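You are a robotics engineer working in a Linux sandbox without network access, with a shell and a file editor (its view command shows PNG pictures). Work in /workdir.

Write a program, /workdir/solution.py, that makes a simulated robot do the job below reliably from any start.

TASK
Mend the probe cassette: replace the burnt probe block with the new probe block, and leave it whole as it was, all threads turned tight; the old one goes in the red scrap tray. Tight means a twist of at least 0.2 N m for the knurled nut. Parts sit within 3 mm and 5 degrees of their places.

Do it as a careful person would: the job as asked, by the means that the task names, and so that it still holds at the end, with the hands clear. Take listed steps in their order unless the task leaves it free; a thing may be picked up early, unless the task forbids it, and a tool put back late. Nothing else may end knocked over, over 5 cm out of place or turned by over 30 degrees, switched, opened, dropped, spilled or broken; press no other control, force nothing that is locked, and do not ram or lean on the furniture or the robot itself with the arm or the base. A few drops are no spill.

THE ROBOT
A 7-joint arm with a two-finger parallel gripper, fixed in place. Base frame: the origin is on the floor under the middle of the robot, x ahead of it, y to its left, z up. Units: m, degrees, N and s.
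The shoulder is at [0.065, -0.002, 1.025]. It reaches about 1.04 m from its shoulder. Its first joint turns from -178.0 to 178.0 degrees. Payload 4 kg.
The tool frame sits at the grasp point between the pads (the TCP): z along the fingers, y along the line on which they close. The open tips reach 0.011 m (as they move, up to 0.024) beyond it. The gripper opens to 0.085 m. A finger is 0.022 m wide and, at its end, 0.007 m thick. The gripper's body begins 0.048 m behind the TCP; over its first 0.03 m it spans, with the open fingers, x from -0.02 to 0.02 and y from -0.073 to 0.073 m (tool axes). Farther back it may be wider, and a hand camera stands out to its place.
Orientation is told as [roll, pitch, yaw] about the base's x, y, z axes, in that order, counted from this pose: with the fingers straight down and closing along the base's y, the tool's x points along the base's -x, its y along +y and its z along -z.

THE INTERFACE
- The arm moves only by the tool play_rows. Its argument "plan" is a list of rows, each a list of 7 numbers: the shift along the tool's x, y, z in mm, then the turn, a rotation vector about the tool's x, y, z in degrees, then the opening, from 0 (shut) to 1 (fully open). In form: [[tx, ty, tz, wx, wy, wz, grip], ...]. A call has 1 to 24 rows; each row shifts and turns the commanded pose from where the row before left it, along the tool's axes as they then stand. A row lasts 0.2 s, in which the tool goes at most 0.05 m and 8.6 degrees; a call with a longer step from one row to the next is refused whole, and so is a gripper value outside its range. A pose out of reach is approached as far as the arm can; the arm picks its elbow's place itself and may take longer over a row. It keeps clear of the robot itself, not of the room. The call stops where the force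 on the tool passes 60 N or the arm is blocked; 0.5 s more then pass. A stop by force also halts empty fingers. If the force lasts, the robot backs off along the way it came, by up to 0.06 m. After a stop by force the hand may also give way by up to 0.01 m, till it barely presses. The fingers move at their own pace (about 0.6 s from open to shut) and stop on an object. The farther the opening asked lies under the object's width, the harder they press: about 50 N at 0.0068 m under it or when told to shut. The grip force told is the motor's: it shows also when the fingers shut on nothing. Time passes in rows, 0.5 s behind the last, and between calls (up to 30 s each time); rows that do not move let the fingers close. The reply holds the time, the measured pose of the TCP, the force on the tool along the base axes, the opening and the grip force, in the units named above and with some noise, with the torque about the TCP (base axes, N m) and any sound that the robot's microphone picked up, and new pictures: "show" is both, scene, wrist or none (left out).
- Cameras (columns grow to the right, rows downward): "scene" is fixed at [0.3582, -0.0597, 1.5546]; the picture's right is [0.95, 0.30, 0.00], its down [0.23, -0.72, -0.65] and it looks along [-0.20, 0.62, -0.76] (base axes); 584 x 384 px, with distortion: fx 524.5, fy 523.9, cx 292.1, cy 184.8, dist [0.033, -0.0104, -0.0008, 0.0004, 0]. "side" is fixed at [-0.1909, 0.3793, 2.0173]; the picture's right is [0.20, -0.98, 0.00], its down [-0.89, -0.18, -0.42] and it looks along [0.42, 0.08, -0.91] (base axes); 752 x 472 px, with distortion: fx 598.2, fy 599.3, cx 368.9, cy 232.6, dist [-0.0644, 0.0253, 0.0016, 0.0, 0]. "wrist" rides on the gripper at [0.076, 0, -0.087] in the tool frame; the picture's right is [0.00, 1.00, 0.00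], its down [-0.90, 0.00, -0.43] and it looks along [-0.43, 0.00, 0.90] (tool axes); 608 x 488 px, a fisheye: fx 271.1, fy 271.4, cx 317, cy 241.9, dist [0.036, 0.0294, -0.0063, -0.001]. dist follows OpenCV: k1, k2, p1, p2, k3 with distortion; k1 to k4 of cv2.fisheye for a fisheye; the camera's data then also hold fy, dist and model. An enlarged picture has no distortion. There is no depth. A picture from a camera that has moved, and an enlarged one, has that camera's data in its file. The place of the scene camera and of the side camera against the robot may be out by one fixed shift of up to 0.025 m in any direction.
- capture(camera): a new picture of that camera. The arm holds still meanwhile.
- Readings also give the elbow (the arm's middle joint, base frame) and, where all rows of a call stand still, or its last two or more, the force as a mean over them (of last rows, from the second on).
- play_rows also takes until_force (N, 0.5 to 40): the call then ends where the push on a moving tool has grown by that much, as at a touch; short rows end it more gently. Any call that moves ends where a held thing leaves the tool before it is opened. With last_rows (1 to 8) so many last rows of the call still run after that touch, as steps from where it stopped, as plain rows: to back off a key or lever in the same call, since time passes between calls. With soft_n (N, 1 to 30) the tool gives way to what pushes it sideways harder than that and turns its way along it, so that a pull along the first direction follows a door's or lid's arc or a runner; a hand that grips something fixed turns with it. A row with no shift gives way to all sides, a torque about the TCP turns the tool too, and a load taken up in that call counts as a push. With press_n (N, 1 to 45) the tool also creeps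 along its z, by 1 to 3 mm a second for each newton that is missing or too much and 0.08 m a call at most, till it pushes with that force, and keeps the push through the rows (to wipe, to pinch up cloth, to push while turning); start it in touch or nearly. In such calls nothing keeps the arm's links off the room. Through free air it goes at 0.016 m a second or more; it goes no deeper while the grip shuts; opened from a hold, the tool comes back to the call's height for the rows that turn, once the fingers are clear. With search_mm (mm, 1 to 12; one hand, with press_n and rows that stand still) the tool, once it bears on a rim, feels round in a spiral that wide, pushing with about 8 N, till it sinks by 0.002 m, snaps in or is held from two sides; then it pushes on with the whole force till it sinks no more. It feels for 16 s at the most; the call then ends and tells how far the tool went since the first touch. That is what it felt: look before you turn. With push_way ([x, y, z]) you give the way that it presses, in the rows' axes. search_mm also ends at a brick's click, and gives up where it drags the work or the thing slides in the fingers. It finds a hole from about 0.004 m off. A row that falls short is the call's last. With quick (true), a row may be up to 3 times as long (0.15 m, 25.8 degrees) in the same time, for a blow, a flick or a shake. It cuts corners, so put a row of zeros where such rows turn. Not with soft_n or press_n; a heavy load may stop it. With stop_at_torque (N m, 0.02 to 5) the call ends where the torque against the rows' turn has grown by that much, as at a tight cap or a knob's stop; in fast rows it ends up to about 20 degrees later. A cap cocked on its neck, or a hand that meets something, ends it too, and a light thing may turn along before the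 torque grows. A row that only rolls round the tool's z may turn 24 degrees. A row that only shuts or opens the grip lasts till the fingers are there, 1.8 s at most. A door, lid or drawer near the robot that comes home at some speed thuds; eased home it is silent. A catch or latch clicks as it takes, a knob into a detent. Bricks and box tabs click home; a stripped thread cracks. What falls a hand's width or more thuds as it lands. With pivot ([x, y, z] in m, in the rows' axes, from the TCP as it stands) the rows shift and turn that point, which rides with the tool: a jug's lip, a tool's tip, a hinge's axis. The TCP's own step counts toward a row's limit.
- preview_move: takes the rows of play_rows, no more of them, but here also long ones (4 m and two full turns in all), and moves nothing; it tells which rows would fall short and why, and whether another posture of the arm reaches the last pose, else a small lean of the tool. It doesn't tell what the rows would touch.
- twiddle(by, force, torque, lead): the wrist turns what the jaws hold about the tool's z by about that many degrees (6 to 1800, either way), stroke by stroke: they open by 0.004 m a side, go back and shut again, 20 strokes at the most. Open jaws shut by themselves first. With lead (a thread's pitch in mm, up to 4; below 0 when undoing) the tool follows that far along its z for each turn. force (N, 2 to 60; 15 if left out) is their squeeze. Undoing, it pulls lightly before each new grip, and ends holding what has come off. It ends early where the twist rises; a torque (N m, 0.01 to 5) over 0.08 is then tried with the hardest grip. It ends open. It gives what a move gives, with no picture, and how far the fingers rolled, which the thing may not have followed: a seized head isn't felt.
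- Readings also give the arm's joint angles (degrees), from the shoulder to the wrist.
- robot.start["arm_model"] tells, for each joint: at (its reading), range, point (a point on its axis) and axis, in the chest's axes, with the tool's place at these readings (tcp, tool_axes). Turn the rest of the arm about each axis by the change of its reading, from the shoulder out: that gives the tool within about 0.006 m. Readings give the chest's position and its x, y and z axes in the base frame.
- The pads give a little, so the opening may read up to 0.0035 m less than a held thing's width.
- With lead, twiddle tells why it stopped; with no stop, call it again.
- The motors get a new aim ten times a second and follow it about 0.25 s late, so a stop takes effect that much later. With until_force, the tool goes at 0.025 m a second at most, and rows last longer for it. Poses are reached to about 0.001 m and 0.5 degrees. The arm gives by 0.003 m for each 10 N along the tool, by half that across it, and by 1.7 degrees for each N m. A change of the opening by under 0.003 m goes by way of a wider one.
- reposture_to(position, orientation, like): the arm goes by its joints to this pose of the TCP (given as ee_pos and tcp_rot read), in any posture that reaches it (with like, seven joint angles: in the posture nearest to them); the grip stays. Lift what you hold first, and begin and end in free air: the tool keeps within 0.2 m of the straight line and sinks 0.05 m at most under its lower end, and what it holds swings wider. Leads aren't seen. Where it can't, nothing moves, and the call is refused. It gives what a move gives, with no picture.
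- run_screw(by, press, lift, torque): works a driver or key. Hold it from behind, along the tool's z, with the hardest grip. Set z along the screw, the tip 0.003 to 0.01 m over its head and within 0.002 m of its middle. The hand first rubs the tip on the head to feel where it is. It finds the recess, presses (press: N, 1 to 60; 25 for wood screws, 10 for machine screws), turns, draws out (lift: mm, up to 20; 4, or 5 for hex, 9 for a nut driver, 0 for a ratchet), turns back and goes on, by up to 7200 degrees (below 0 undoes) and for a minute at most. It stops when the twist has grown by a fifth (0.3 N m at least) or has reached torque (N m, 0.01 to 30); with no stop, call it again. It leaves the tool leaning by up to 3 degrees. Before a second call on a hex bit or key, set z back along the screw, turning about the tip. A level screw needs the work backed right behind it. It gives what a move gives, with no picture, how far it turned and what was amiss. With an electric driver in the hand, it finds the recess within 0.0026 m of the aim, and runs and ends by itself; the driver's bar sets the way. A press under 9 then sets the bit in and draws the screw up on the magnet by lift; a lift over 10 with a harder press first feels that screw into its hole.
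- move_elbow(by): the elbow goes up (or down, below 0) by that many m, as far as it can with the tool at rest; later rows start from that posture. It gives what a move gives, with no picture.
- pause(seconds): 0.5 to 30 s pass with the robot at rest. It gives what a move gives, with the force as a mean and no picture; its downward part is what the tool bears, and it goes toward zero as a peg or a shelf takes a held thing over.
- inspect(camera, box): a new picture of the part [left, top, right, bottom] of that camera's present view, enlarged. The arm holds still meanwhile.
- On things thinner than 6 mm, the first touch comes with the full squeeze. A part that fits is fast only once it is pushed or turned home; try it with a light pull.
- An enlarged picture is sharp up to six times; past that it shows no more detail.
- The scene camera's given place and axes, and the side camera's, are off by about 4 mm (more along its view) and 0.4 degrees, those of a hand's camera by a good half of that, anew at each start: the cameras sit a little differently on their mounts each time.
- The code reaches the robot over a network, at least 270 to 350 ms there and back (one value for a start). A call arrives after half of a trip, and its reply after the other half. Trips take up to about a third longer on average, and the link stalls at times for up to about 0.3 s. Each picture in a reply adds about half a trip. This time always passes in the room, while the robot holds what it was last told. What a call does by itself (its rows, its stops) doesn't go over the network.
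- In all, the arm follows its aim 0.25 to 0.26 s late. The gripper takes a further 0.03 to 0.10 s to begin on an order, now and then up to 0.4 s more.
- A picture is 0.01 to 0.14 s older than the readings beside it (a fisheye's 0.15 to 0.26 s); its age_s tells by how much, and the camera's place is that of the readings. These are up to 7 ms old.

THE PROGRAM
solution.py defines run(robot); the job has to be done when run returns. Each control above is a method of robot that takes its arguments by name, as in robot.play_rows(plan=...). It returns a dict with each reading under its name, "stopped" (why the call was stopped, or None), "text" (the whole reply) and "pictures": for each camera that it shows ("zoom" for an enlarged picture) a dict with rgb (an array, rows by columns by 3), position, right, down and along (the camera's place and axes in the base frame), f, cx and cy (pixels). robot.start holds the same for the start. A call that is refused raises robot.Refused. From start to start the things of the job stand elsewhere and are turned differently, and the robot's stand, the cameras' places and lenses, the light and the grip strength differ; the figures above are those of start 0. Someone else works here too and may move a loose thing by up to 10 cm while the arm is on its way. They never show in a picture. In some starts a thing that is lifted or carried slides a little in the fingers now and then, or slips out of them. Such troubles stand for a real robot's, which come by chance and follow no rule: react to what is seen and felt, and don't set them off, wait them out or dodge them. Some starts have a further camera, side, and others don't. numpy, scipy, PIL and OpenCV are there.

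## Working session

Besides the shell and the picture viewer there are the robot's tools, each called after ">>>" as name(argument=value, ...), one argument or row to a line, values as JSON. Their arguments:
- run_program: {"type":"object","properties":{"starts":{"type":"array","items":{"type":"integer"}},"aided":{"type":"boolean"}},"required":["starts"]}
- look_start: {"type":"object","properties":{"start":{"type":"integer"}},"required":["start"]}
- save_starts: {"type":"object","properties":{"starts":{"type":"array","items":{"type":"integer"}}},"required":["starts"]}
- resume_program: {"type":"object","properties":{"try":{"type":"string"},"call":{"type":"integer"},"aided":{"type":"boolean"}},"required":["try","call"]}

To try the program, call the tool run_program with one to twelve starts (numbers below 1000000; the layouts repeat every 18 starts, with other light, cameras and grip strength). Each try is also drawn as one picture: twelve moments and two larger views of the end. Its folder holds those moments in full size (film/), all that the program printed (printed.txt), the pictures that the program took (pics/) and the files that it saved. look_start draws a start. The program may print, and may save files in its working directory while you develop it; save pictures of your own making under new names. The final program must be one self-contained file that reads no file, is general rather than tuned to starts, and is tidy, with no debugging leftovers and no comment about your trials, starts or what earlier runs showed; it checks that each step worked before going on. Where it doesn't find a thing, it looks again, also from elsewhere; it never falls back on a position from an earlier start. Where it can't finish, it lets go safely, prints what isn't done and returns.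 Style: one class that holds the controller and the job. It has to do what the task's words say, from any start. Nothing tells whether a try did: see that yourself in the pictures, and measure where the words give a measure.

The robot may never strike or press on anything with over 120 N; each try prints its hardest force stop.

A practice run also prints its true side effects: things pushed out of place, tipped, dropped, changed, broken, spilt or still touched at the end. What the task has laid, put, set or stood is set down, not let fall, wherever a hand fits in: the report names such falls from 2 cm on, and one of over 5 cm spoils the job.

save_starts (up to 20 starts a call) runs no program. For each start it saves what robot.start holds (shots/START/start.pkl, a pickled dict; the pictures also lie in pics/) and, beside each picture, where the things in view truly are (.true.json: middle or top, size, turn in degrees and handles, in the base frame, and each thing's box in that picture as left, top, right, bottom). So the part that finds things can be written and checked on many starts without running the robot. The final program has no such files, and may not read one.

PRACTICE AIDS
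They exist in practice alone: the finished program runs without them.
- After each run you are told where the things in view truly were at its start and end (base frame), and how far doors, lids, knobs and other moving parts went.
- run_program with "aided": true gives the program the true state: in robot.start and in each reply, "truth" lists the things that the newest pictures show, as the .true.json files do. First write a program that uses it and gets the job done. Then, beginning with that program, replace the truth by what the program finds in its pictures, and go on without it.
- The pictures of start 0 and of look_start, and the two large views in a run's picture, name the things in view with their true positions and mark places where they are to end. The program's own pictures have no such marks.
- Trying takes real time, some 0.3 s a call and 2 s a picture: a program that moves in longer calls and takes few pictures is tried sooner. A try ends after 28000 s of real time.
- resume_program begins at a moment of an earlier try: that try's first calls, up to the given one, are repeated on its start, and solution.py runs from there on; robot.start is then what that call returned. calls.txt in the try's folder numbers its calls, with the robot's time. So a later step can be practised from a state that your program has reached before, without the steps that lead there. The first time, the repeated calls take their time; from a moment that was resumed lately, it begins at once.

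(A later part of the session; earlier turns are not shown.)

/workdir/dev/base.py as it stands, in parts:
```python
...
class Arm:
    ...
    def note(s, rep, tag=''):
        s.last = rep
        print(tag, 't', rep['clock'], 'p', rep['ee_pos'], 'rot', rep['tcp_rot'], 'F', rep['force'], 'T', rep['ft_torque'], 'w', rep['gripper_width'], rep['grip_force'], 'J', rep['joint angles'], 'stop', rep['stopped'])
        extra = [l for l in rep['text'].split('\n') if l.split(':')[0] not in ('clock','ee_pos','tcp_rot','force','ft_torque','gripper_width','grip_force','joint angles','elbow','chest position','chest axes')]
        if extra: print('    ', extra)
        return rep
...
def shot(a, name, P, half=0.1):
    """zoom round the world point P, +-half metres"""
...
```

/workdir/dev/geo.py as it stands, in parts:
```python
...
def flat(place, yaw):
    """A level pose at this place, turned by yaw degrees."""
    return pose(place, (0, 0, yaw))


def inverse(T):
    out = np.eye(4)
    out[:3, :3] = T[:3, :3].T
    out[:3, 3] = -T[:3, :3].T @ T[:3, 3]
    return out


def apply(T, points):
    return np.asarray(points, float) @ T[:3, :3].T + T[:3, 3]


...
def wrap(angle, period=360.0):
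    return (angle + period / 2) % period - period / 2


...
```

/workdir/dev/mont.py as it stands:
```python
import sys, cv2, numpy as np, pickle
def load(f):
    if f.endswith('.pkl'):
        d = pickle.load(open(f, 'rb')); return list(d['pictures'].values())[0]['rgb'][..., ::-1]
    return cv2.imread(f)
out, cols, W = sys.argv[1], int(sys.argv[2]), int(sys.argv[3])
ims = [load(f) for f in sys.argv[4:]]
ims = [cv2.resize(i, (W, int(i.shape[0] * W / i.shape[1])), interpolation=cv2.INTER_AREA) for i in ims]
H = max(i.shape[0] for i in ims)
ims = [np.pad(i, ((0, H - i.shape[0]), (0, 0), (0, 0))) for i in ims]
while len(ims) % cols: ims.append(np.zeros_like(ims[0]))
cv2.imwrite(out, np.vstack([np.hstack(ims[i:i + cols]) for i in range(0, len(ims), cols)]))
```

View /tmp/b.png

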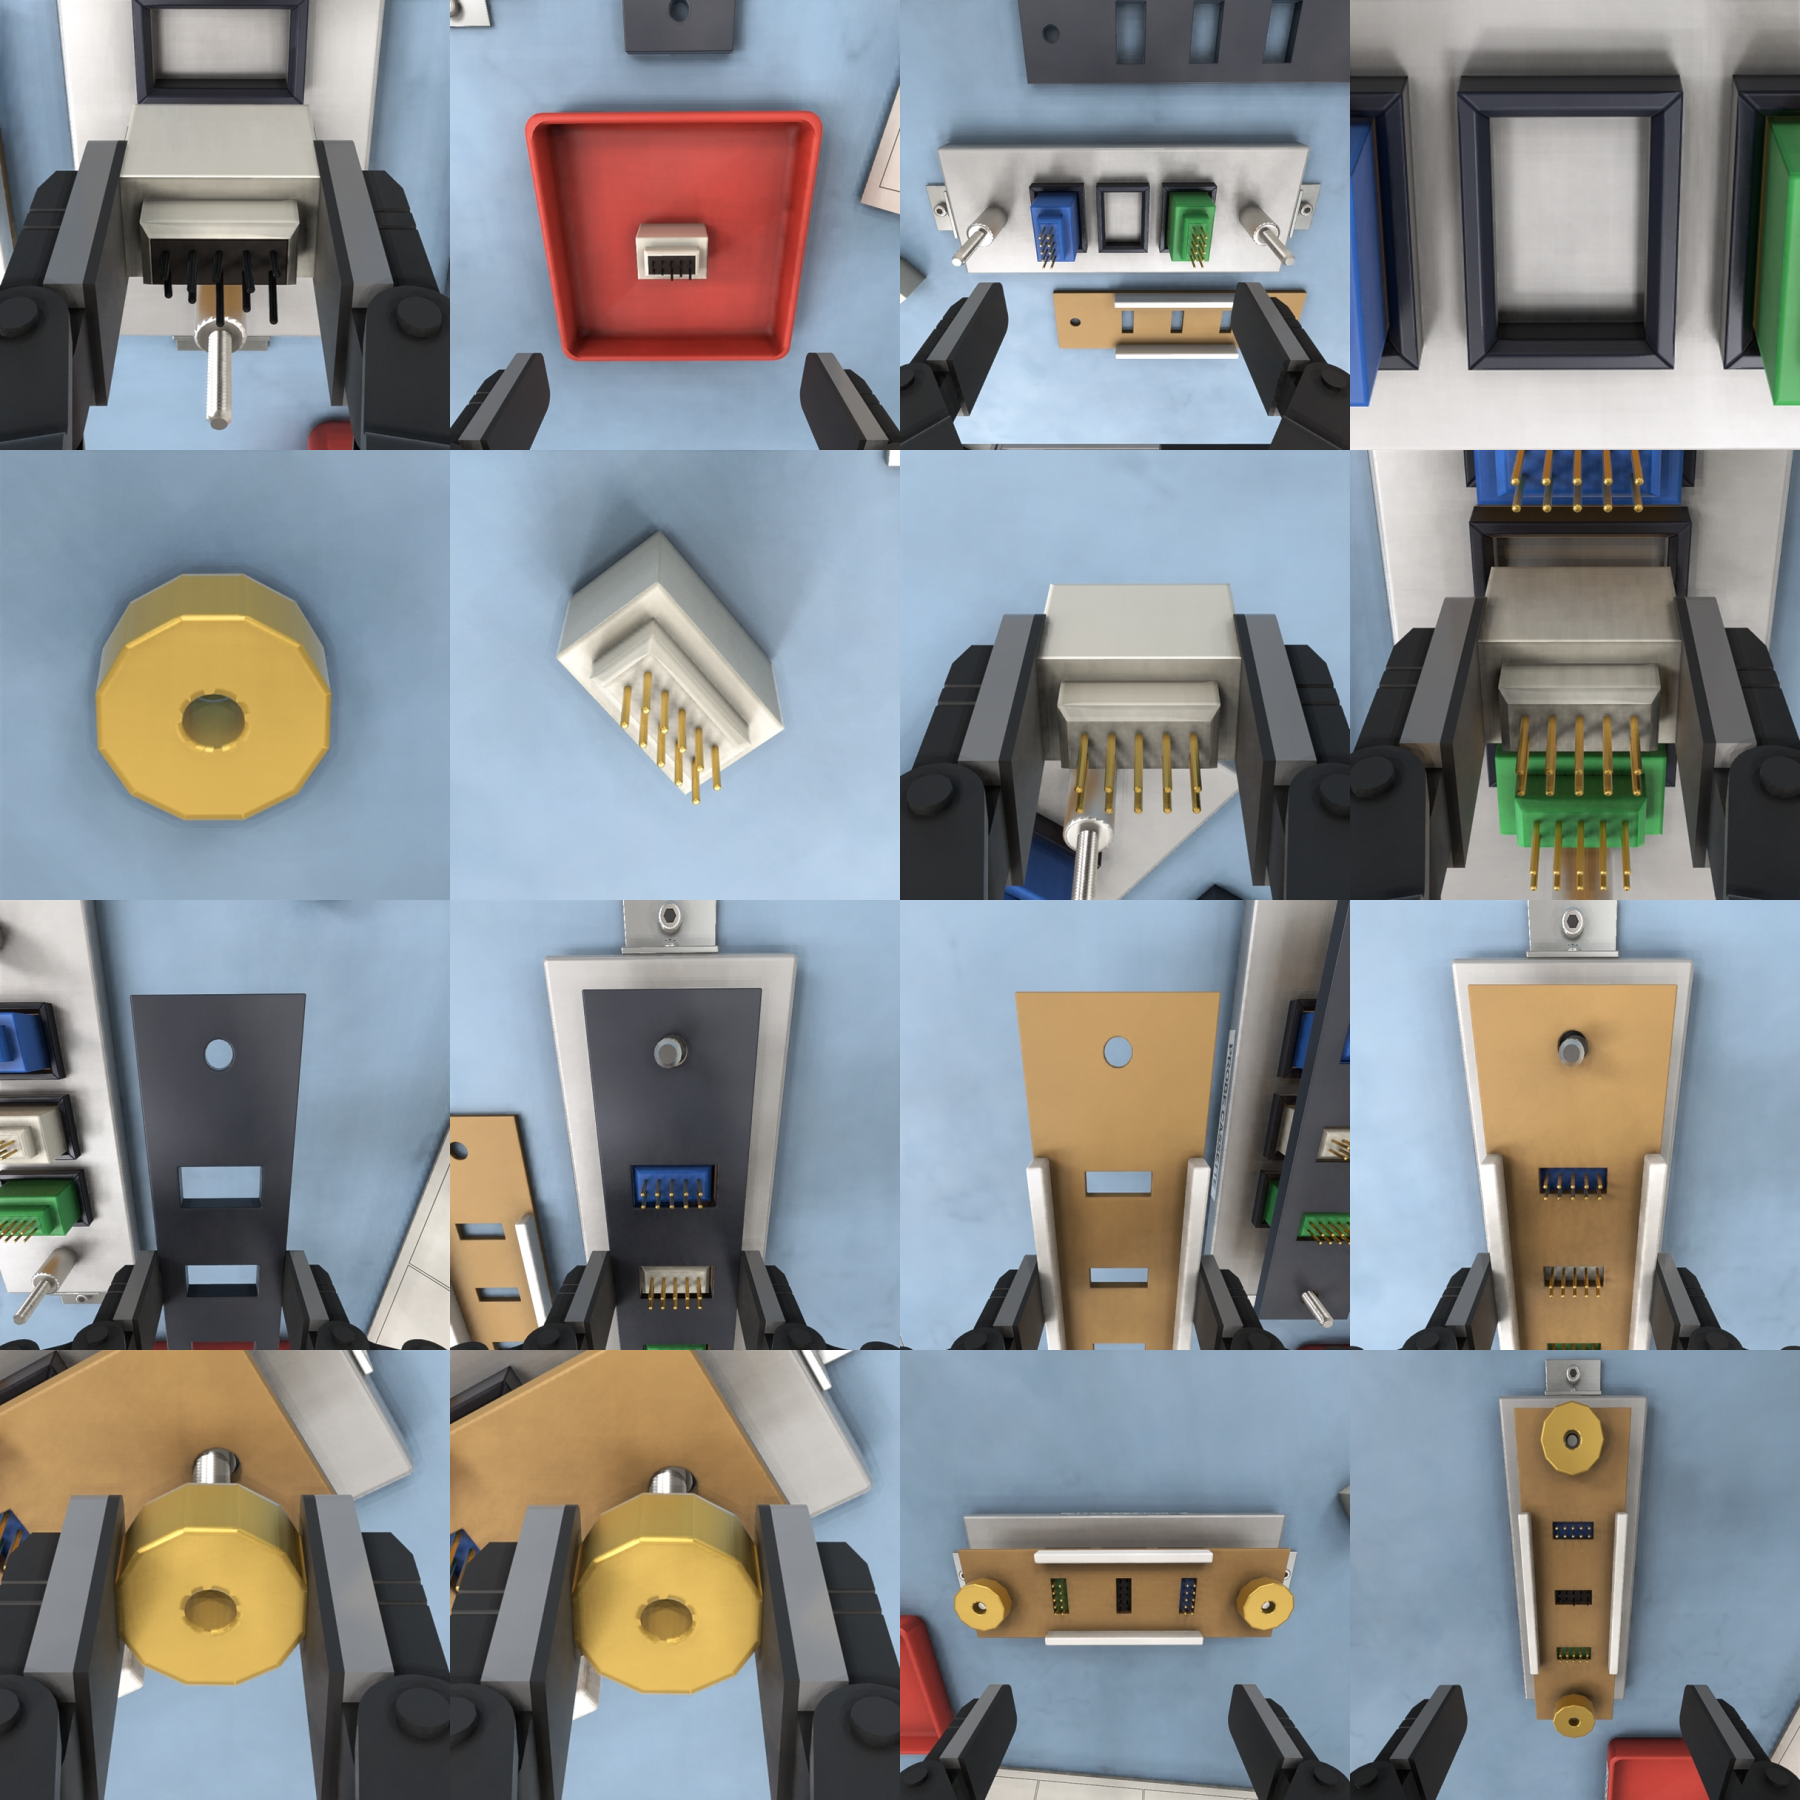

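```bash
cd /workdir; cat > /tmp/t.py <<'E'
import sys; sys.path.insert(0,'/workdir/dev')
from viz import *
import json, glob
np.set_printoptions(suppress=True, linewidth=200, precision=3)
for s in range(18):
    d = pickle.load(open(f'/workdir/shots/{s}/start.pkl', 'rb'))
    th = {}
    for f in glob.glob(f'/workdir/shots/{s}/pics/000_*.true.json'):
        for t in json.load(open(f))['things']: th[t['name']] = t
    g = th['guide plate']; C = flat(g['centre'], g['yaw'])
    nb = th.get('new probe block')
    print(s, list(d['pictures']), 'C', np.round(g['centre'][:2],3), g['yaw'], 'new', np.round(apply(inverse(C), nb['centre'])[:2]*1000), round(wrap(nb['yaw']-g['yaw'],180)), 'tcp', d['ee_pos'], 'sh', np.round(d['arm_model']['joints'][0]['point'] if 'joints' in d['arm_model'] else 0,3))
print(th.keys()); print(d['arm_model']); print(d.keys())
print(json.dumps(th['knurled nut']))
E
python /tmp/t.py; python dev/mont.py /tmp/a.png 3 608 shots/{0,3,5,7,8,12}/pics/000_wrist.png; ls runs/002_start8 runs/004_start8 runs/007_start8
```

```text
0 ['scene', 'wrist', 'side'] C [0.232 0.529] -45.0 new [-153.  -27.] -20 tcp [-0.1224, 0.3558, 1.0691] sh 0
1 ['scene', 'wrist', 'side'] C [0.232 0.529] -45.0 new [-73. 100.] 36 tcp [0.3322, 0.3179, 1.0234] sh 0
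2 ['scene', 'wrist', 'side'] C [0.303 0.6  ] -45.0 new [-150.  -96.] -68 tcp [0.2175, 0.3777, 1.0923] sh 0
3 ['scene', 'wrist', 'side'] C [0.373 0.529] -45.0 new [-185.  160.] 8 tcp [0.0362, 0.4584, 1.022] sh 0
4 ['scene', 'wrist', 'side'] C [0.338 0.494] -45.0 new [-36. 173.] -60 tcp [0.3016, 0.3473, 1.0926] sh 0
5 ['scene', 'wrist', 'side'] C [0.232 0.529] -45.0 new [-127.  143.] 55 tcp [-0.1183, 0.3572, 1.0783] sh 0
6 ['scene', 'wrist', 'side'] C [0.303 0.529] -45.0 new [-63. 127.] -21 tcp [0.4668, 0.3285, 1.0201] sh 0
7 ['scene', 'wrist', 'side'] C [0.373 0.529] -45.0 new [  6. -62.] 6 tcp [0.1091, 0.4463, 1.0176] sh 0
8 ['scene', 'wrist', 'side'] C [0.488 0.26 ] -90.0 new [-153.  -45.] 38 tcp [0.1533, 0.4352, 1.0833] sh 0
9 ['scene', 'wrist', 'side'] C [0.373 0.6  ] -45.0 new [ -62. -134.] -50 tcp [0.2336, 0.3965, 1.0124] sh 0
10 ['scene', 'wrist', 'side'] C [0.232 0.529] -45.0 new [-38. 127.] 60 tcp [0.111, 0.3594, 1.1046] sh 0
11 ['scene', 'wrist', 'side'] C [0.488 0.06 ] -90.0 new [-39. 140.] 14 tcp [0.3442, -0.305, 1.0738] sh 0
12 ['scene', 'wrist', 'side'] C [0.444 0.529] -45.0 new [-190.  -70.] 9 tcp [0.1358, 0.4393, 1.0771] sh 0
13 ['scene', 'wrist', 'side'] C [0.488 0.21 ] -90.0 new [-256.  -78.] -77 tcp [0.4135, 0.1813, 1.0264] sh 0
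14 ['scene', 'wrist', 'side'] C [0.303 0.6  ] -45.0 new [173. -35.] -4 tcp [0.0929, 0.4499, 1.0358] sh 0
15 ['scene', 'wrist', 'side'] C [0.338 0.564] -45.0 new [-70. -77.] 45 tcp [0.0037, 0.3764, 1.0668] sh 0
16 ['scene', 'wrist', 'side'] C [0.338 0.564] -45.0 new [-230.   50.] -5 tcp [0.3046, 0.3445, 1.0137] sh 0
17 ['scene', 'wrist', 'side'] C [0.303 0.6  ] -45.0 new [-123. -202.] -29 tcp [0.3478, 0.3008, 1.0626] sh 0
dict_keys(['probe block', 'new probe block', 'retainer plate', 'guide plate', 'knurled nut', 'burnt probe block', 'red scrap tray', 'scrap tray'])
{'at': [43.75, 14.93, -3.15, 86.04, 0.83, 79.05, 133.06], 'range': [[-175.0, 175.0], [-126.0, 126.0], [-175.0, 175.0], [2.0, 145.0], [-175.0, 175.0], [-117.0, 117.0], [-175.0, 175.0]], 'point': [[0.06, 0.0, -0.1284], [0.0637, -0.0039, 0.0], [0.1073, 0.029, 0.2033], [0.1418, 0.0708, 0.4066], [0.2768, 0.2247, 0.3672], [0.3477, 0.3009, 0.3471], [0.3476, 0.301, 0.1796]], 'axis': [[0.0, 0.0, 1.0], [-0.6915, 0.7224, 0.0], [-0.1861, -0.1782, -0.9662], [-0.7288, 0.6846, 0.0141], [-0.6703, -0.7174, 0.1899], [-0.7307, 0.6827, 0.0], [-0.0001, 0.0, 1.0]], 'slides': [False, False, False, False, False, False, False], 'tcp': [0.3476, 0.301, 0.0376], 'tool_axes': [[-1.0, -0.0001, -0.0001], [-0.0001, 1.0, 0.0], [0.0001, 0.0, -1.0]]}
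dict_keys(['stopped', 'text', 'clock', 'ee_pos', 'tcp_rot', 'force', 'ft_torque', 'gripper_width', 'grip_force', 'joint angles', 'elbow', 'chest position', 'chest axes', 'pictures', 'arm_model'])
{"name": "knurled nut", "centre": [0.355, 0.547, 0.799], "size": [0.026, 0.026, 0.018], "yaw": -45.0, "tilt": 0, "foot_top_z": [0.79, 0.808], "box": [295, 187, 308, 201]}
runs/002_start8:
calls.txt
cas.pkl
film
film.png
n.pkl
nb.pkl
nz.pkl
pics
printed.txt
sheet1.pkl
sheet2.pkl
sheet3.pkl
solution.py
w0.pkl
w1.pkl
w2.pkl
wz0.pkl
wz1.pkl
wz2.pkl

runs/004_start8:
calls.txt
film
film.png
nut0.pkl
nut1.pkl
nut2_0.pkl
nut2_1.pkl
nut2_2.pkl
pics
printed.txt
solution.py

runs/007_start8:
calls.txt
film
film.png
full0.pkl
full1.pkl
full2.pkl
full3.pkl
guide_bench0.pkl
guide_bench1.pkl
guide_grip.pkl
guide_hand.pkl
noguide0.pkl
noguide1.pkl
nonut.pkl
noret0.pkl
noret1.pkl
nuthand0.186.pkl
nuthand0.334.pkl
pics
printed.txt
ret_bench0.pkl
ret_bench1.pkl
ret_grip.pkl
ret_hand.pkl
solution.py
stud_side.pkl
stud_top.pkl
```

View /tmp/a.png

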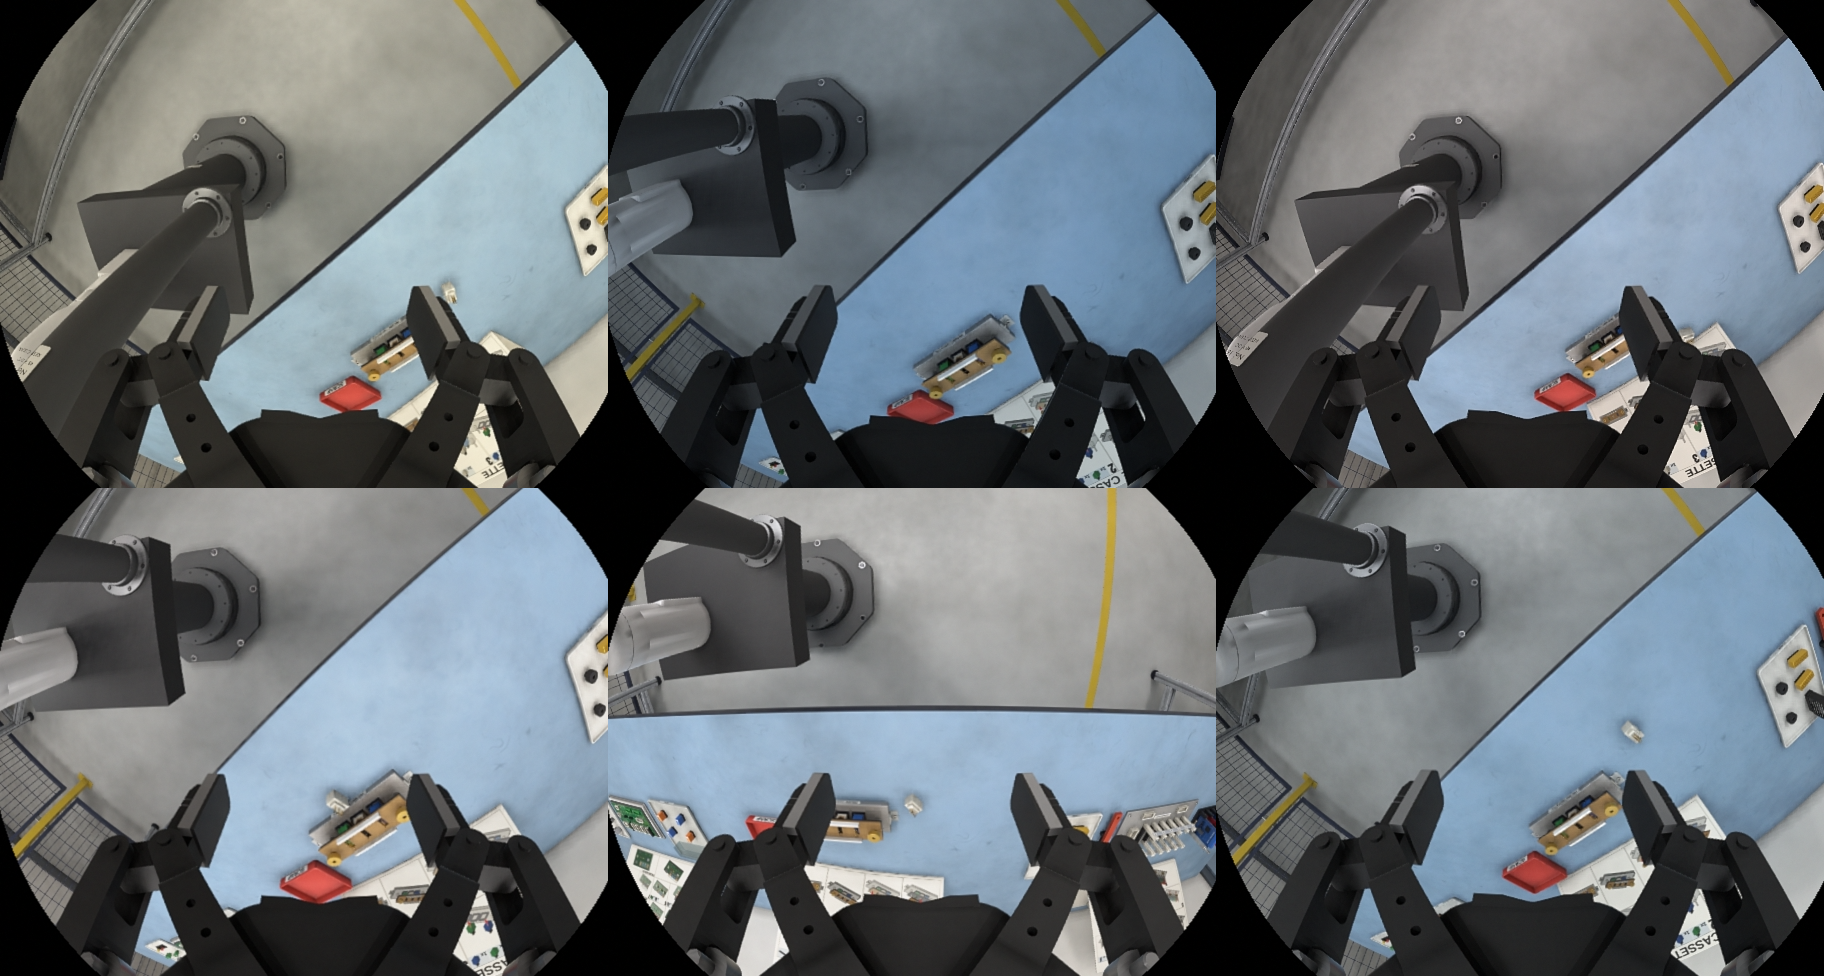

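```bash
cd /workdir; cat > /tmp/t.py <<'E'
import sys; sys.path.insert(0,'/workdir/dev')
from viz import *
import json, glob
np.set_printoptions(suppress=True, linewidth=200, precision=3)
for s in range(18):
    d = pickle.load(open(f'/workdir/shots/{s}/start.pkl', 'rb'))
    th = {}
    for f in glob.glob(f'/workdir/shots/{s}/pics/000_*.true.json'):
        for t in json.load(open(f))['things']: th[t['name']] = t
    g = th['guide plate']; C = flat(g['centre'], g['yaw'])
    nb = th.get('new probe block'); P = np.array(d['arm_model']['point']) + d['chest position']
    sh = P[1]
    tr = th.get('red scrap tray')
    r = lambda p: round(float(np.hypot(*(np.array(p[:2]) - P[0][:2]))), 3)
    az = np.degrees(np.arctan2(*(np.array(nb['centre'][:2]) - P[0][:2])[::-1]))
    print(s, 'sh', sh, 'links', np.linalg.norm(P[3]-P[1]).round(3), np.linalg.norm(P[5]-P[3]).round(3), 'r C', r(g['centre']), 'nuts', r(apply(C,[.074,0,0])), r(apply(C,[-.074,0,0])), 'new', r(nb['centre']), 'x-axis vs radial', round(wrap(nb['yaw']-az,180)), 'tray', r(tr['centre']), tr['yaw'])
E
python /tmp/t.py; tail -30 runs/009_start8/calls.txt | cut -c1-200; tail -5 runs/009_start8/printed.txt | cut -c1-300
```

```text
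314 625.8 s inspect
315 627.2 s play_rows
316 628.4 s play_rows
317 629.8 s play_rows
318 631.2 s play_rows
319 632.7 s play_rows
320 634.1 s play_rows
321 635.5 s play_rows
322 636.9 s play_rows
323 638.4 s play_rows
324 639.8 s play_rows
325 641.2 s play_rows
326 642.6 s play_rows
327 644.1 s play_rows
328 645.5 s play_rows
329 646.9 s play_rows
330 648.3 s play_rows
331 660.3 s twiddle
332 660.6 s inspect
333 662.0 s play_rows
334 663.4 s play_rows
335 664.9 s play_rows
336 666.3 s play_rows
337 667.7 s play_rows
338 669.1 s play_rows
339 670.6 s play_rows
340 672.0 s play_rows
341 673.4 s play_rows
342 674.9 s play_rows
343 676.3 s play_rows
     ['mean force: [-0.1, 0.19, 0.86]', "joints allow a turn about the tool's z of: [70.0, -360.0]"]
loosen t 674.9 p [0.4878, 0.3338, 0.816] rot [0.0, 0.0, 70.7] F [0.4, 0.9, -0.3] T [0.05, -0.08, -0.21] w 0.0255 51.7 J [38.6, 45.0, 1.5, 83.8, -1.4, 51.2, -146.1] stop None
     ['mean force: [-0.26, 0.09, 0.55]', "joints allow a turn about the tool's z of: [70.0, -360.0]"]
loosen t 676.3 p [0.4879, 0.3338, 0.816] rot [0.1, 0.1, 72.1] F [-1.5, -1.7, 3.1] T [-0.12, 0.15, -0.11] w 0.0255 51.1 J [38.5, 45.0, 1.1, 83.6, -1.0, 51.4, -145.0] stop None
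     ['mean force: [-2.6, -1.98, 2.95]', "joints allow a turn about the tool's z of: [70.0, -360.0]"]Traceback (most recent call last):
  File "/tmp/t.py", line 16, in <module>
    print(s, 'sh', sh, 'links', np.linalg.norm(P[3]-P[1]).round(3), np.linalg.norm(P[5]-P[3]).round(3), 'r C', r(g['centre']), 'nuts', r(apply(C,[.074,0,0])), r(apply(C,[-.074,0,0])), 'new', r(nb['centre']), 'x-axis vs radial', round(wrap(nb['yaw']-az,180)), 'tray', r(tr['centre']), tr['yaw'])
                                                                                                                                                                                                                                                                             ~~^^^^^^^^^^
KeyError: 'centre'
```

```bash
cd /workdir; sed -i "s/tr = th.get('red scrap tray')/tr = th.get('scrap tray'); print(th['red scrap tray']) if s == 0 else 0/" /tmp/t.py; python /tmp/t.py
```

```text
{'name': 'red scrap tray', 'top': [0.444, 0.444, 0.744], 'size': [0.108, 0.108], 'yaw': -45.0}Traceback (most recent call last):
  File "/tmp/t.py", line 16, in <module>
    print(s, 'sh', sh, 'links', np.linalg.norm(P[3]-P[1]).round(3), np.linalg.norm(P[5]-P[3]).round(3), 'r C', r(g['centre']), 'nuts', r(apply(C,[.074,0,0])), r(apply(C,[-.074,0,0])), 'new', r(nb['centre']), 'x-axis vs radial', round(wrap(nb['yaw']-az,180)), 'tray', r(tr['centre']), tr['yaw'])
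                                                                                                                                                                                                                                                                             ~~^^^^^^^^^^
TypeError: 'NoneType' object is not subscriptable
```

```bash
cd /workdir; sed -i "s/tr = th.get('scrap tray');.*/tr = th.get('red scrap tray')/; s/r(tr\['centre'\])/r(tr['top']), np.round(apply(inverse(C), tr['top'])[:2]*1000)/" /tmp/t.py; python /tmp/t.py
```

```text
0 sh [ 0.065 -0.002  1.025] links 0.421 0.314 r C 0.556 nuts 0.527 0.594 new 0.62 x-axis vs radial 29 tray 0.587 [210.  90.] -45.0
1 sh [ 0.064 -0.004  1.025] links 0.421 0.314 r C 0.556 nuts 0.527 0.594 new 0.678 x-axis vs radial -83 tray 0.587 [210.  90.] -45.0
2 sh [ 0.065 -0.002  1.025] links 0.421 0.314 r C 0.647 nuts 0.622 0.679 new 0.642 x-axis vs radial -17 tray 0.687 [210.  90.] -45.0
3 sh [0.066 0.    1.025] links 0.421 0.314 r C 0.615 nuts 0.601 0.637 new 0.827 x-axis vs radial 74 tray 0.688 [210.  90.] -45.0
4 sh [ 0.065 -0.003  1.025] links 0.421 0.314 r C 0.567 nuts 0.551 0.591 new 0.743 x-axis vs radial 15 tray 0.638 [210.  90.] -45.0
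5 sh [ 0.065 -0.002  1.025] links 0.421 0.314 r C 0.556 nuts 0.527 0.594 new 0.743 x-axis vs radial -66 tray 0.587 [210.  90.] -45.0
6 sh [ 0.063 -0.004  1.025] links 0.421 0.315 r C 0.582 nuts 0.561 0.612 new 0.723 x-axis vs radial 47 tray 0.636 [210.  90.] -45.0
7 sh [ 0.065 -0.001  1.025] links 0.421 0.314 r C 0.615 nuts 0.601 0.637 new 0.553 x-axis vs radial 81 tray 0.688 [210.  90.] -45.0
8 sh [ 0.065 -0.001  1.025] links 0.421 0.314 r C 0.501 nuts 0.467 0.543 new 0.563 x-axis vs radial 81 tray 0.52 [210.  90.] -90.0
9 sh [ 0.065 -0.002  1.025] links 0.421 0.314 r C 0.677 nuts 0.659 0.703 new 0.576 x-axis vs radial 13 tray 0.736 [210.  90.] -45.0
10 sh [ 0.065 -0.001  1.025] links 0.421 0.314 r C 0.556 nuts 0.527 0.593 new 0.687 x-axis vs radial -55 tray 0.587 [210.  90.] -45.0
11 sh [ 0.056 -0.004  1.025] links 0.421 0.314 r C 0.432 nuts 0.428 0.448 new 0.576 x-axis vs radial -86 tray 0.539 [210.  90.] -90.0
12 sh [ 0.065 -0.001  1.025] links 0.421 0.314 r C 0.654 nuts 0.646 0.669 new 0.646 x-axis vs radial 72 tray 0.743 [210.  90.] -45.0
13 sh [ 0.06  -0.006  1.025] links 0.421 0.314 r C 0.477 nuts 0.449 0.514 new 0.583 x-axis vs radial -40 tray 0.518 [210.  90.] -90.0
14 sh [ 0.065 -0.001  1.025] links 0.421 0.314 r C 0.647 nuts 0.622 0.68 new 0.567 x-axis vs radial 78 tray 0.687 [210.  90.] -45.0
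15 sh [0.065 0.001 1.025] links 0.421 0.314 r C 0.629 nuts 0.609 0.656 new 0.585 x-axis vs radial -73 tray 0.685 [210.  90.] -45.0
16 sh [ 0.064 -0.003  1.025] links 0.421 0.314 r C 0.629 nuts 0.609 0.657 new 0.777 x-axis vs radial 51 tray 0.685 [210.  90.] -45.0
17 sh [ 0.064 -0.004  1.025] links 0.421 0.314 r C 0.647 nuts 0.622 0.68 new 0.544 x-axis vs radial 17 tray 0.687 [210.  90.] -45.0
```

```bash
cd /workdir; cat > dev/e9.py <<'E'
def run(robot):
    a = Arm(robot); a.g = 0.15
    for tq in (0.45, 0.6, 0.8, 1.1, 1.5):
        a.note(robot.twiddle(by=180, force=20, torque=tq, lead=1.0), f'twiddle {tq}')
        print('   NUT', [(t['centre'], t['foot_top_z'], t['yaw'], t['tilt']) for t in shot(a, 'x', np.array(a.last['ee_pos']) - [0, 0, 0.02], 0.03)['truth'] if 'knurled' in t['name']][:1])
E
cat dev/base.py dev/e9.py > solution.py; cat dev/m2.py | head -40; cat dev/m3.py | head -60
```

```text
from viz import *
np.set_printoptions(suppress=True, linewidth=160)
R = '/workdir/runs/007_start8/'
vs = [loadview(R + n + '.pkl') for n in ['full0', 'full1', 'full2', 'full3']]
def guide(z): return [prism(rectangle(176, 52), z, z + 4, [rectangle(8.6, 21, u) for u in (-36, 0, 36)] + [polygon(8, 12, u) for u in (-74, 74)]), prism(rectangle(90, 4.5, 0, 23.75), z + 4, z + 14), prism(rectangle(90, 4.5, 0, -23.75), z + 4, z + 14)]
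body = shape(*guide(46), prism(rectangle(176, 44), 38, 46), prism(rectangle(192, 78), 0, 14), *[prism(polygon(26, 12, u), 56, 68, edges=False) for u in (-74, 74)])
P = flat([0.488, 0.26, 0.74], -90)
def place(x, v):
    return inverse(v.told @ pose(x[:3], x[3:6])) @ P @ flat([x[6], x[7], 0], x[8])
x, s = fit_edges(vs, body, place, [.003] * 3 + [.4] * 3 + [.002, .002, 1], widths=(10, 8, 6, 4, 2.5, 1.5, 1, 1))
print(np.round(x * ([1000] * 3 + [1] * 3 + [1000, 1000, 1]), 2), s)
D = pose(x[:3], x[3:6]); C = P @ flat([x[6], x[7], 0], x[8]); pickle.dump((D, C), open('/tmp/cal.pkl', 'wb'))
for v in vs:
    v.T = v.told @ D
    y, s = fit_edges([v], body, lambda y, v: inverse(v.T) @ C @ pose(y[:3], y[3:]), [.003] * 3 + [1] * 3)
    print(np.round(y * ([1000] * 3 + [1] * 3), 2), s, np.round((inverse(v.tool) @ v.told)[:3, 3] * 1000, 1))
cv2.imwrite('/tmp/a.png', tile([overlay(v, [(body, C)])[100:1100, 100:1100] for v in vs[:2]], 2))
from dims import *
R = '/workdir/runs/008_start8/'
vs = [loadview(R + n + '.pkl') for n in ['open0', 'open1', 'open2', 'pocket0', 'pocket1', 'pocket2']]
for v in vs: print(np.round((inverse(v.tool) @ v.told)[:3, 3] * 1000, 1), np.round(turn_of(inverse(v.tool) @ v.told), 2))
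def block(d, u, z): return [prism(rectangle(20, 32, u), z, z + d['bh']), prism(rectangle(d['nl'], d['nw'], u), z + d['bh'], z + d['nh'])]
def make(d, v):
    return shape(prism(rectangle(d['L'], d['W']), 0, d['H']), *[prism(rectangle(d['pl'], d['pw'], u), d['H'], d['ph'], [rectangle(d['il'], d['iw'], u)]) for u in (-36, 0, 36)], *block(d, -36, 14), *block(d, 36, 14), spacing=100)
P = flat([0.488, 0.26, 0.74], -90)
def place(x, v): return inverse(v.told @ pose(x[:3], x[3:6])) @ P @ flat([x[6], x[7], 0], x[8])
d0 = dict(L=197, W=78, H=14, pl=29, pw=41, ph=21, il=21.5, iw=33.5, bh=24, nl=12, nw=24, nh=30)
x, d = fit_dims(vs, make, d0, [k for k in d0 if k != 'H'], place, [.003] * 3 + [.4] * 3 + [.002, .002, 1], widths=(10, 8, 6, 4, 2.5, 1.5, 1, 1, 1))
print(np.round(x * ([1000] * 3 + [1] * 3 + [1000, 1000, 1]), 2), {k: round(float(v), 2) for k, v in d.items()})
D = pose(x[:3], x[3:6]); C = P @ flat([x[6], x[7], 0], x[8]); pickle.dump((D, C), open('/tmp/cal.pkl', 'wb'))
b = make(d, None); b = shape(*b.prisms)
for v in vs: v.T = v.told @ D
ims = [overlay(v, [(b, C)], k=1.4) for v in (vs[0], vs[3])]
# new block
vs = [loadview(R + n + '.pkl') for n in ['blk0', 'blk1', 'blk2']]
for v in vs: v.T = v.told @ D
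P = flat([0.443, 0.413, 0.74], -52)
def make(d, v): return shape(prism(rectangle(d['l'], d['w']), 0, d['bh']), prism(rectangle(d['nl'], d['nw']), d['bh'], d['nh']), prism(rectangle(d['tl'], d['tw']), d['nh'], d['th']), spacing=100)
d0 = dict(l=20, w=32, bh=24, nl=12, nw=24, nh=29, tl=9, tw=21, th=31)
x, d = fit_dims(vs, make, d0, list(d0), lambda x, v: inverse(v.T) @ P @ flat(x[:3], x[3]), [.002, .002, .002, 1], widths=(10, 8, 6, 4, 2.5, 1.5, 1, 1, 1))
print(x, {k: round(float(v), 2) for k, v in d.items()})
ims.append(overlay(vs[0], [(shape(*make(d, 0).prisms), P @ flat(x[:3], x[3]))], k=1.4))
vs = [loadview(R + n + '.pkl') for n in ['nutb0', 'nutb1', 'nutb2']]
for v in vs: v.T = v.told @ D
P = flat([0.620, 0.421, 0.74], 0)
def make(d, v): return shape(prism(polygon(d['D'], 12), d['lo'], d['hi'], [polygon(d['h'], 12)]), spacing=100)
d0 = dict(D=26, lo=6, hi=18, h=6.6)
x, d = fit_dims(vs, make, d0, list(d0), lambda x, v: inverse(v.T) @ P @ flat([x[0], x[1], 0], x[2]), [.002, .002, 1], widths=(10, 8, 6, 4, 2.5, 1.5, 1, 1, 1))
print(x, {k: round(float(v), 2) for k, v in d.items()})
ims.append(overlay(vs[0], [(shape(*make(d, 0).prisms), P @ flat([x[0], x[1], 0], x[2]))], k=1.4))
cv2.imwrite('/tmp/a.png', tile(ims, 2))
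```

>>> resume_program(
  try="009_start8",
  call=332,
  aided=true,
)

```text
start 8: the program ran to its end; ended at 763 s after 10 calls; force stops 0; side effects: none; picture: runs/010_start8/film.png
truly, at the start (base frame, m): probe block middle [0.488, 0.296, 0.775], turned -90.0 degrees; probe block middle [0.488, 0.224, 0.775], turned -90.0 degrees; new probe block middle [0.443, 0.413, 0.761], turned -52.0 degrees; retainer plate middle [0.488, 0.26, 0.782], turned -90.0 degrees; guide plate middle [0.488, 0.26, 0.793], turned -90.0 degrees; knurled nut middle [0.488, 0.334, 0.799], turned -90.0 degrees; knurled nut middle [0.488, 0.186, 0.799], turned -90.0 degrees; burnt probe block middle [0.488, 0.26, 0.775], turned -90.0 degrees; red scrap tray top [0.578, 0.05, 0.744], turned -90.0 degrees
truly, at the end (base frame, m): probe block middle [0.488, 0.296, 0.775], turned -90.0 degrees; probe block middle [0.488, 0.224, 0.775], turned -90.0 degrees; new probe block middle [0.488, 0.26, 0.775], turned -90.0 degrees; retainer plate middle [0.489, 0.26, 0.782], turned -90.0 degrees; guide plate middle [0.488, 0.261, 0.793], turned -90.0 degrees; knurled nut middle [0.488, 0.334, 0.799], turned 74.0 degrees; knurled nut middle [0.62, 0.359, 0.749], turned 75.0 degrees; burnt probe block middle [0.577, 0.05, 0.765], turned -90.0 degrees; red scrap tray top [0.578, 0.05, 0.744], turned -90.0 degrees; leaflet middle [0.79, 0.266, 0.873], turned -97.0 degrees; scrap tray middle [0.578, 0.05, 0.752], turned -90.0 degrees; thumb nut middle [0.58, 0.752, 0.753], turned -90.0 degrees
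twiddle 0.45 t 672.7 p [0.4878, 0.3339, 0.8161] rot [0.0, -0.1, 50.7] F [0.4, -0.1, 1.2] T [0.03, -0.01, -0.03] w 0.0378 0.1 J [42.0, 44.9, 7.2, 84.1, -6.4, 51.3, -162.1] stop the twist at the wrist rose to the torque asked for
     ['mean force: [0.27, 0.07, 0.09]', 'fingers rolled: 1.0', 'strokes: 2', 'stopped: the twist at the wrist rose to the torque asked for']
   NUT [([0.488, 0.334, 0.799], [0.79, 0.808], 99.0, 0)]
twiddle 0.6 t 704.2 p [0.4878, 0.3349, 0.8151] rot [0.0, -0.4, 61.0] F [0.2, 0.2, 0.4] T [-0.02, -0.03, -0.02] w 0.037 0.0 J [54.2, 47.1, 28.7, 84.9, -25.9, 54.3, -137.0] stop None
     ['mean force: [-0.17, 0.2, 0.32]', 'fingers rolled: 180.0', 'strokes: 4']
   NUT [([0.488, 0.334, 0.799], [0.79, 0.808], 96.0, 0)]
twiddle 0.8 t 724.2 p [0.4881, 0.3348, 0.8152] rot [-0.1, -0.3, 61.2] F [0.3, 0.3, -0.2] T [0.02, 0.04, -0.01] w 0.0384 0.0 J [55.5, 47.6, 31.2, 84.9, -27.9, 55.0, -135.4] stop None
     ['mean force: [0.07, -0.29, -0.05]', 'fingers rolled: 180.0', 'strokes: 2']
   NUT [([0.488, 0.334, 0.799], [0.79, 0.808], 95.0, 0)]
twiddle 1.1 t 743.5 p [0.4882, 0.3346, 0.8147] rot [-0.3, -0.2, 61.4] F [0.5, 0.1, -0.4] T [-0.01, -0.04, 0.02] w 0.0384 0.2 J [55.8, 47.7, 31.5, 84.9, -28.0, 55.0, -135.1] stop None
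     ['mean force: [0.01, -0.12, -0.05]', 'fingers rolled: 180.0', 'strokes: 2']
   NUT [([0.488, 0.334, 0.799], [0.79, 0.808], 94.0, 0)]
twiddle 1.5 t 762.3 p [0.4886, 0.3349, 0.8144] rot [-0.4, -0.3, 60.9] F [0.3, -0.1, -0.2] T [-0.01, -0.01, 0.01] w 0.0388 0.0 J [56.1, 47.8, 31.9, 85.0, -28.3, 54.8, -135.4] stop None
     ['mean force: [0.15, 0.16, -0.22]', 'fingers rolled: 180.0', 'strokes: 2']
   NUT [([0.488, 0.334, 0.799], [0.79, 0.808], 74.0, 0)]
```

```bash
cd /workdir; grep -E "^(slow|tight|loosen|twiddle|on |   NUT)" runs/009_start8/printed.txt | sed -E 's/ p \[[^]]*\]//; s/ J \[[^]]*\]//' | cut -c1-170
```

```text
   NUT [([0.488, 0.334, 0.805], [0.796, 0.814], 135.0, 0)]
   NUT [([0.488, 0.334, 0.805], [0.796, 0.814], -105.0, 0)]
on t 517.4 rot [0.2, 0.1, 89.9] F [-0.2, -0.6, 0.0] T [0.07, -0.04, -0.04] w 0.0251 14.9 stop None
   NUT [([0.488, 0.334, 0.804], [0.795, 0.813], 15.0, 0)]
on t 529.0 rot [0.0, 0.0, 90.1] F [-1.2, -0.5, 0.7] T [0.03, 0.05, -0.06] w 0.0252 14.9 stop None
on t 540.0 rot [0.1, 0.2, 89.8] F [1.3, -2.6, 1.2] T [0.01, 0.01, -0.03] w 0.0256 14.7 stop None
on t 551.3 rot [0.1, -0.1, 90.0] F [0.4, -0.7, 0.6] T [-0.03, 0.06, 0.01] w 0.0251 14.8 stop None
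on t 562.6 rot [0.2, -0.1, 90.1] F [-0.8, -0.9, 0.0] T [-0.05, 0.04, -0.02] w 0.0253 15.5 stop None
on t 573.7 rot [0.1, -0.1, 90.1] F [0.7, -1.6, -0.2] T [0.05, 0.03, -0.02] w 0.0252 14.9 stop None
on t 585.0 rot [0.0, 0.1, 89.6] F [-3.0, -5.6, 1.3] T [-0.03, 0.06, -0.04] w 0.0251 14.5 stop None
   NUT [([0.488, 0.334, 0.8], [0.791, 0.809], 16.0, 0)]
slow t 593.8 rot [-0.2, 0.0, -70.0] F [2.0, -1.2, -0.2] T [-0.05, 0.01, 0.01] w 0.0253 52.0 stop None
slow t 596.4 rot [-0.2, 0.0, -110.0] F [0.2, 0.5, 0.3] T [0.0, -0.01, -0.01] w 0.0253 51.9 stop None
slow t 598.2 rot [-0.2, 0.0, -150.0] F [3.2, -2.2, -1.9] T [0.04, 0.0, 0.0] w 0.0253 51.7 stop None
slow t 600.1 rot [-0.1, -0.3, 170.1] F [2.5, -1.9, -2.3] T [0.01, 0.0, -0.01] w 0.0253 51.7 stop None
slow t 602.0 rot [0.0, 0.1, 129.7] F [2.3, -3.7, -0.2] T [0.01, 0.06, -0.05] w 0.0251 52.2 stop None
slow t 604.2 rot [-0.1, 0.1, 93.1] F [0.2, -1.1, -0.1] T [-0.01, 0.06, -0.07] w 0.0251 51.8 stop stopped in row 5: the torque grew by the amount asked; the commanded pose
   NUT [([0.488, 0.334, 0.799], [0.79, 0.808], 138.0, 0)]
tight t 606.9 rot [-0.1, 0.1, 91.3] F [0.1, -0.7, 2.1] T [0.0, 0.05, 0.01] w 0.0251 52.2 stop None
tight t 608.4 rot [-0.1, 0.1, 89.4] F [-0.3, -0.6, 2.7] T [0.07, 0.03, 0.04] w 0.0251 52.2 stop None
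tight t 609.8 rot [-0.1, 0.1, 87.4] F [0.2, -0.9, 2.8] T [0.0, 0.01, 0.02] w 0.0251 51.5 stop None
tight t 611.2 rot [-0.1, 0.1, 85.5] F [-1.8, -1.0, 2.7] T [-0.01, -0.03, 0.05] w 0.0251 52.1 stop None
tight t 612.6 rot [-0.1, 0.1, 83.3] F [-1.9, -1.8, 3.8] T [0.05, 0.07, 0.02] w 0.0251 51.4 stop None
tight t 614.1 rot [-0.1, 0.1, 81.3] F [-1.1, -1.0, 4.4] T [0.05, -0.08, 0.1] w 0.0251 51.8 stop None
tight t 615.5 rot [-0.1, 0.1, 79.5] F [-0.1, -0.5, 3.2] T [-0.14, 0.07, 0.13] w 0.0251 51.7 stop None
tight t 616.9 rot [-0.1, 0.2, 77.8] F [-1.4, -0.3, 1.9] T [0.01, -0.11, 0.13] w 0.0251 51.7 stop None
tight t 618.3 rot [-0.1, 0.3, 75.8] F [-2.1, -1.2, 3.0] T [-0.1, -0.02, 0.16] w 0.0251 51.8 stop None
tight t 619.8 rot [-0.1, 0.1, 73.5] F [-1.8, -0.9, 3.7] T [0.03, 0.06, 0.18] w 0.0251 52.2 stop None
tight t 621.2 rot [-0.1, 0.2, 71.7] F [-2.2, -2.2, 4.3] T [0.07, -0.01, 0.07] w 0.0251 51.6 stop None
tight t 622.6 rot [-0.1, 0.2, 69.8] F [-0.4, -0.7, 2.7] T [0.0, -0.1, 0.31] w 0.0252 52.0 stop None
tight t 624.0 rot [-0.1, 0.3, 67.7] F [-1.2, -1.7, 3.3] T [-0.01, -0.07, 0.26] w 0.0252 51.6 stop None
tight t 625.5 rot [0.0, 0.3, 65.9] F [0.2, -0.2, 1.3] T [0.03, 0.12, 0.15] w 0.0252 51.5 stop None
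   NUT [([0.488, 0.334, 0.799], [0.79, 0.808], 112.0, 0)]
loosen t 629.8 rot [0.0, 0.3, 66.7] F [-2.0, 0.2, 3.2] T [0.08, -0.05, -0.17] w 0.0248 51.6 stop None
loosen t 631.2 rot [0.0, 0.2, 68.0] F [-2.0, 2.3, 0.0] T [-0.07, 0.11, -0.12] w 0.0248 51.9 stop None
loosen t 632.7 rot [0.1, 0.2, 69.5] F [-1.9, 1.9, 2.3] T [0.04, -0.11, -0.13] w 0.0248 51.6 stop None
loosen t 634.1 rot [0.1, 0.1, 71.0] F [-2.7, 2.1, 2.8] T [-0.11, 0.05, -0.1] w 0.0248 51.3 stop None
loosen t 635.5 rot [0.1, 0.1, 72.6] F [-2.4, 2.5, 1.2] T [0.04, -0.15, -0.04] w 0.0248 52.0 stop None
loosen t 636.9 rot [0.1, 0.0, 74.1] F [-1.6, 1.7, 1.4] T [0.1, -0.11, -0.15] w 0.0248 51.7 stop None
loosen t 638.4 rot [0.1, 0.0, 75.5] F [-0.5, 1.5, 0.5] T [-0.01, -0.04, -0.03] w 0.0248 51.6 stop None
loosen t 639.8 rot [0.1, 0.0, 77.0] F [-0.8, 0.1, 1.4] T [0.05, 0.01, -0.09] w 0.0248 51.5 stop None
loosen t 641.2 rot [-0.1, 0.0, 78.6] F [1.8, 2.2, 1.2] T [0.05, 0.14, -0.11] w 0.0252 52.4 stop None
loosen t 642.6 rot [0.0, 0.0, 80.3] F [2.7, 2.2, 1.1] T [0.06, 0.02, -0.07] w 0.0252 51.5 stop None
loosen t 644.1 rot [0.0, 0.0, 81.8] F [0.9, 1.2, -0.5] T [-0.07, 0.09, -0.01] w 0.0252 51.4 stop None
loosen t 645.5 rot [0.0, 0.0, 83.2] F [0.0, -0.9, -0.4] T [0.16, -0.05, -0.07] w 0.0252 51.7 stop None
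loosen t 646.9 rot [0.0, 0.0, 84.9] F [-1.5, 2.6, 1.4] T [0.08, -0.09, -0.03] w 0.0252 51.6 stop None
loosen t 648.3 rot [0.0, -0.1, 86.3] F [0.3, 2.8, 0.9] T [0.0, 0.04, -0.05] w 0.0252 51.8 stop None
twiddle t 660.3 rot [0.0, -0.1, 57.5] F [0.4, 0.3, 0.2] T [0.02, -0.02, 0.01] w 0.0376 0.1 stop the twist at the wrist rose to the torque asked for
   NUT [([0.488, 0.334, 0.799], [0.79, 0.808], 102.0, 0)]
loosen t 663.4 rot [0.0, -0.1, 58.6] F [0.1, 0.0, 0.8] T [-0.14, -0.07, -0.05] w 0.0255 51.3 stop None
loosen t 664.9 rot [0.0, -0.1, 59.8] F [-0.9, 0.3, 0.5] T [-0.11, 0.12, -0.16] w 0.0255 52.2 stop None
loosen t 666.3 rot [0.0, 0.0, 61.3] F [-0.3, -0.2, 0.4] T [0.07, -0.12, -0.22] w 0.0255 52.0 stop None
loosen t 667.7 rot [0.0, 0.0, 63.0] F [0.5, -0.6, 0.8] T [-0.08, 0.15, -0.19] w 0.0255 51.7 stop None
loosen t 669.1 rot [0.0, 0.0, 64.6] F [0.7, 0.0, -0.8] T [-0.07, 0.14, -0.19] w 0.0255 52.0 stop None
loosen t 670.6 rot [0.0, 0.0, 66.1] F [-0.5, 0.2, 1.9] T [-0.04, 0.0, -0.13] w 0.0255 51.7 stop None
loosen t 672.0 rot [0.0, 0.0, 67.6] F [-1.7, -0.5, 1.1] T [0.09, -0.11, -0.22] w 0.0255 51.7 stop None
loosen t 673.4 rot [0.0, 0.0, 69.0] F [-0.5, -0.5, 1.2] T [0.06, -0.18, -0.16] w 0.0255 52.1 stop None
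loosen t 674.9 rot [0.0, 0.0, 70.7] F [0.4, 0.9, -0.3] T [0.05, -0.08, -0.21] w 0.0255 51.7 stop None
loosen t 676.3 rot [0.1, 0.1, 72.1] F [-1.5, -1.7, 3.1] T [-0.12, 0.15, -0.11] w 0.0255 51.1 stop None
```

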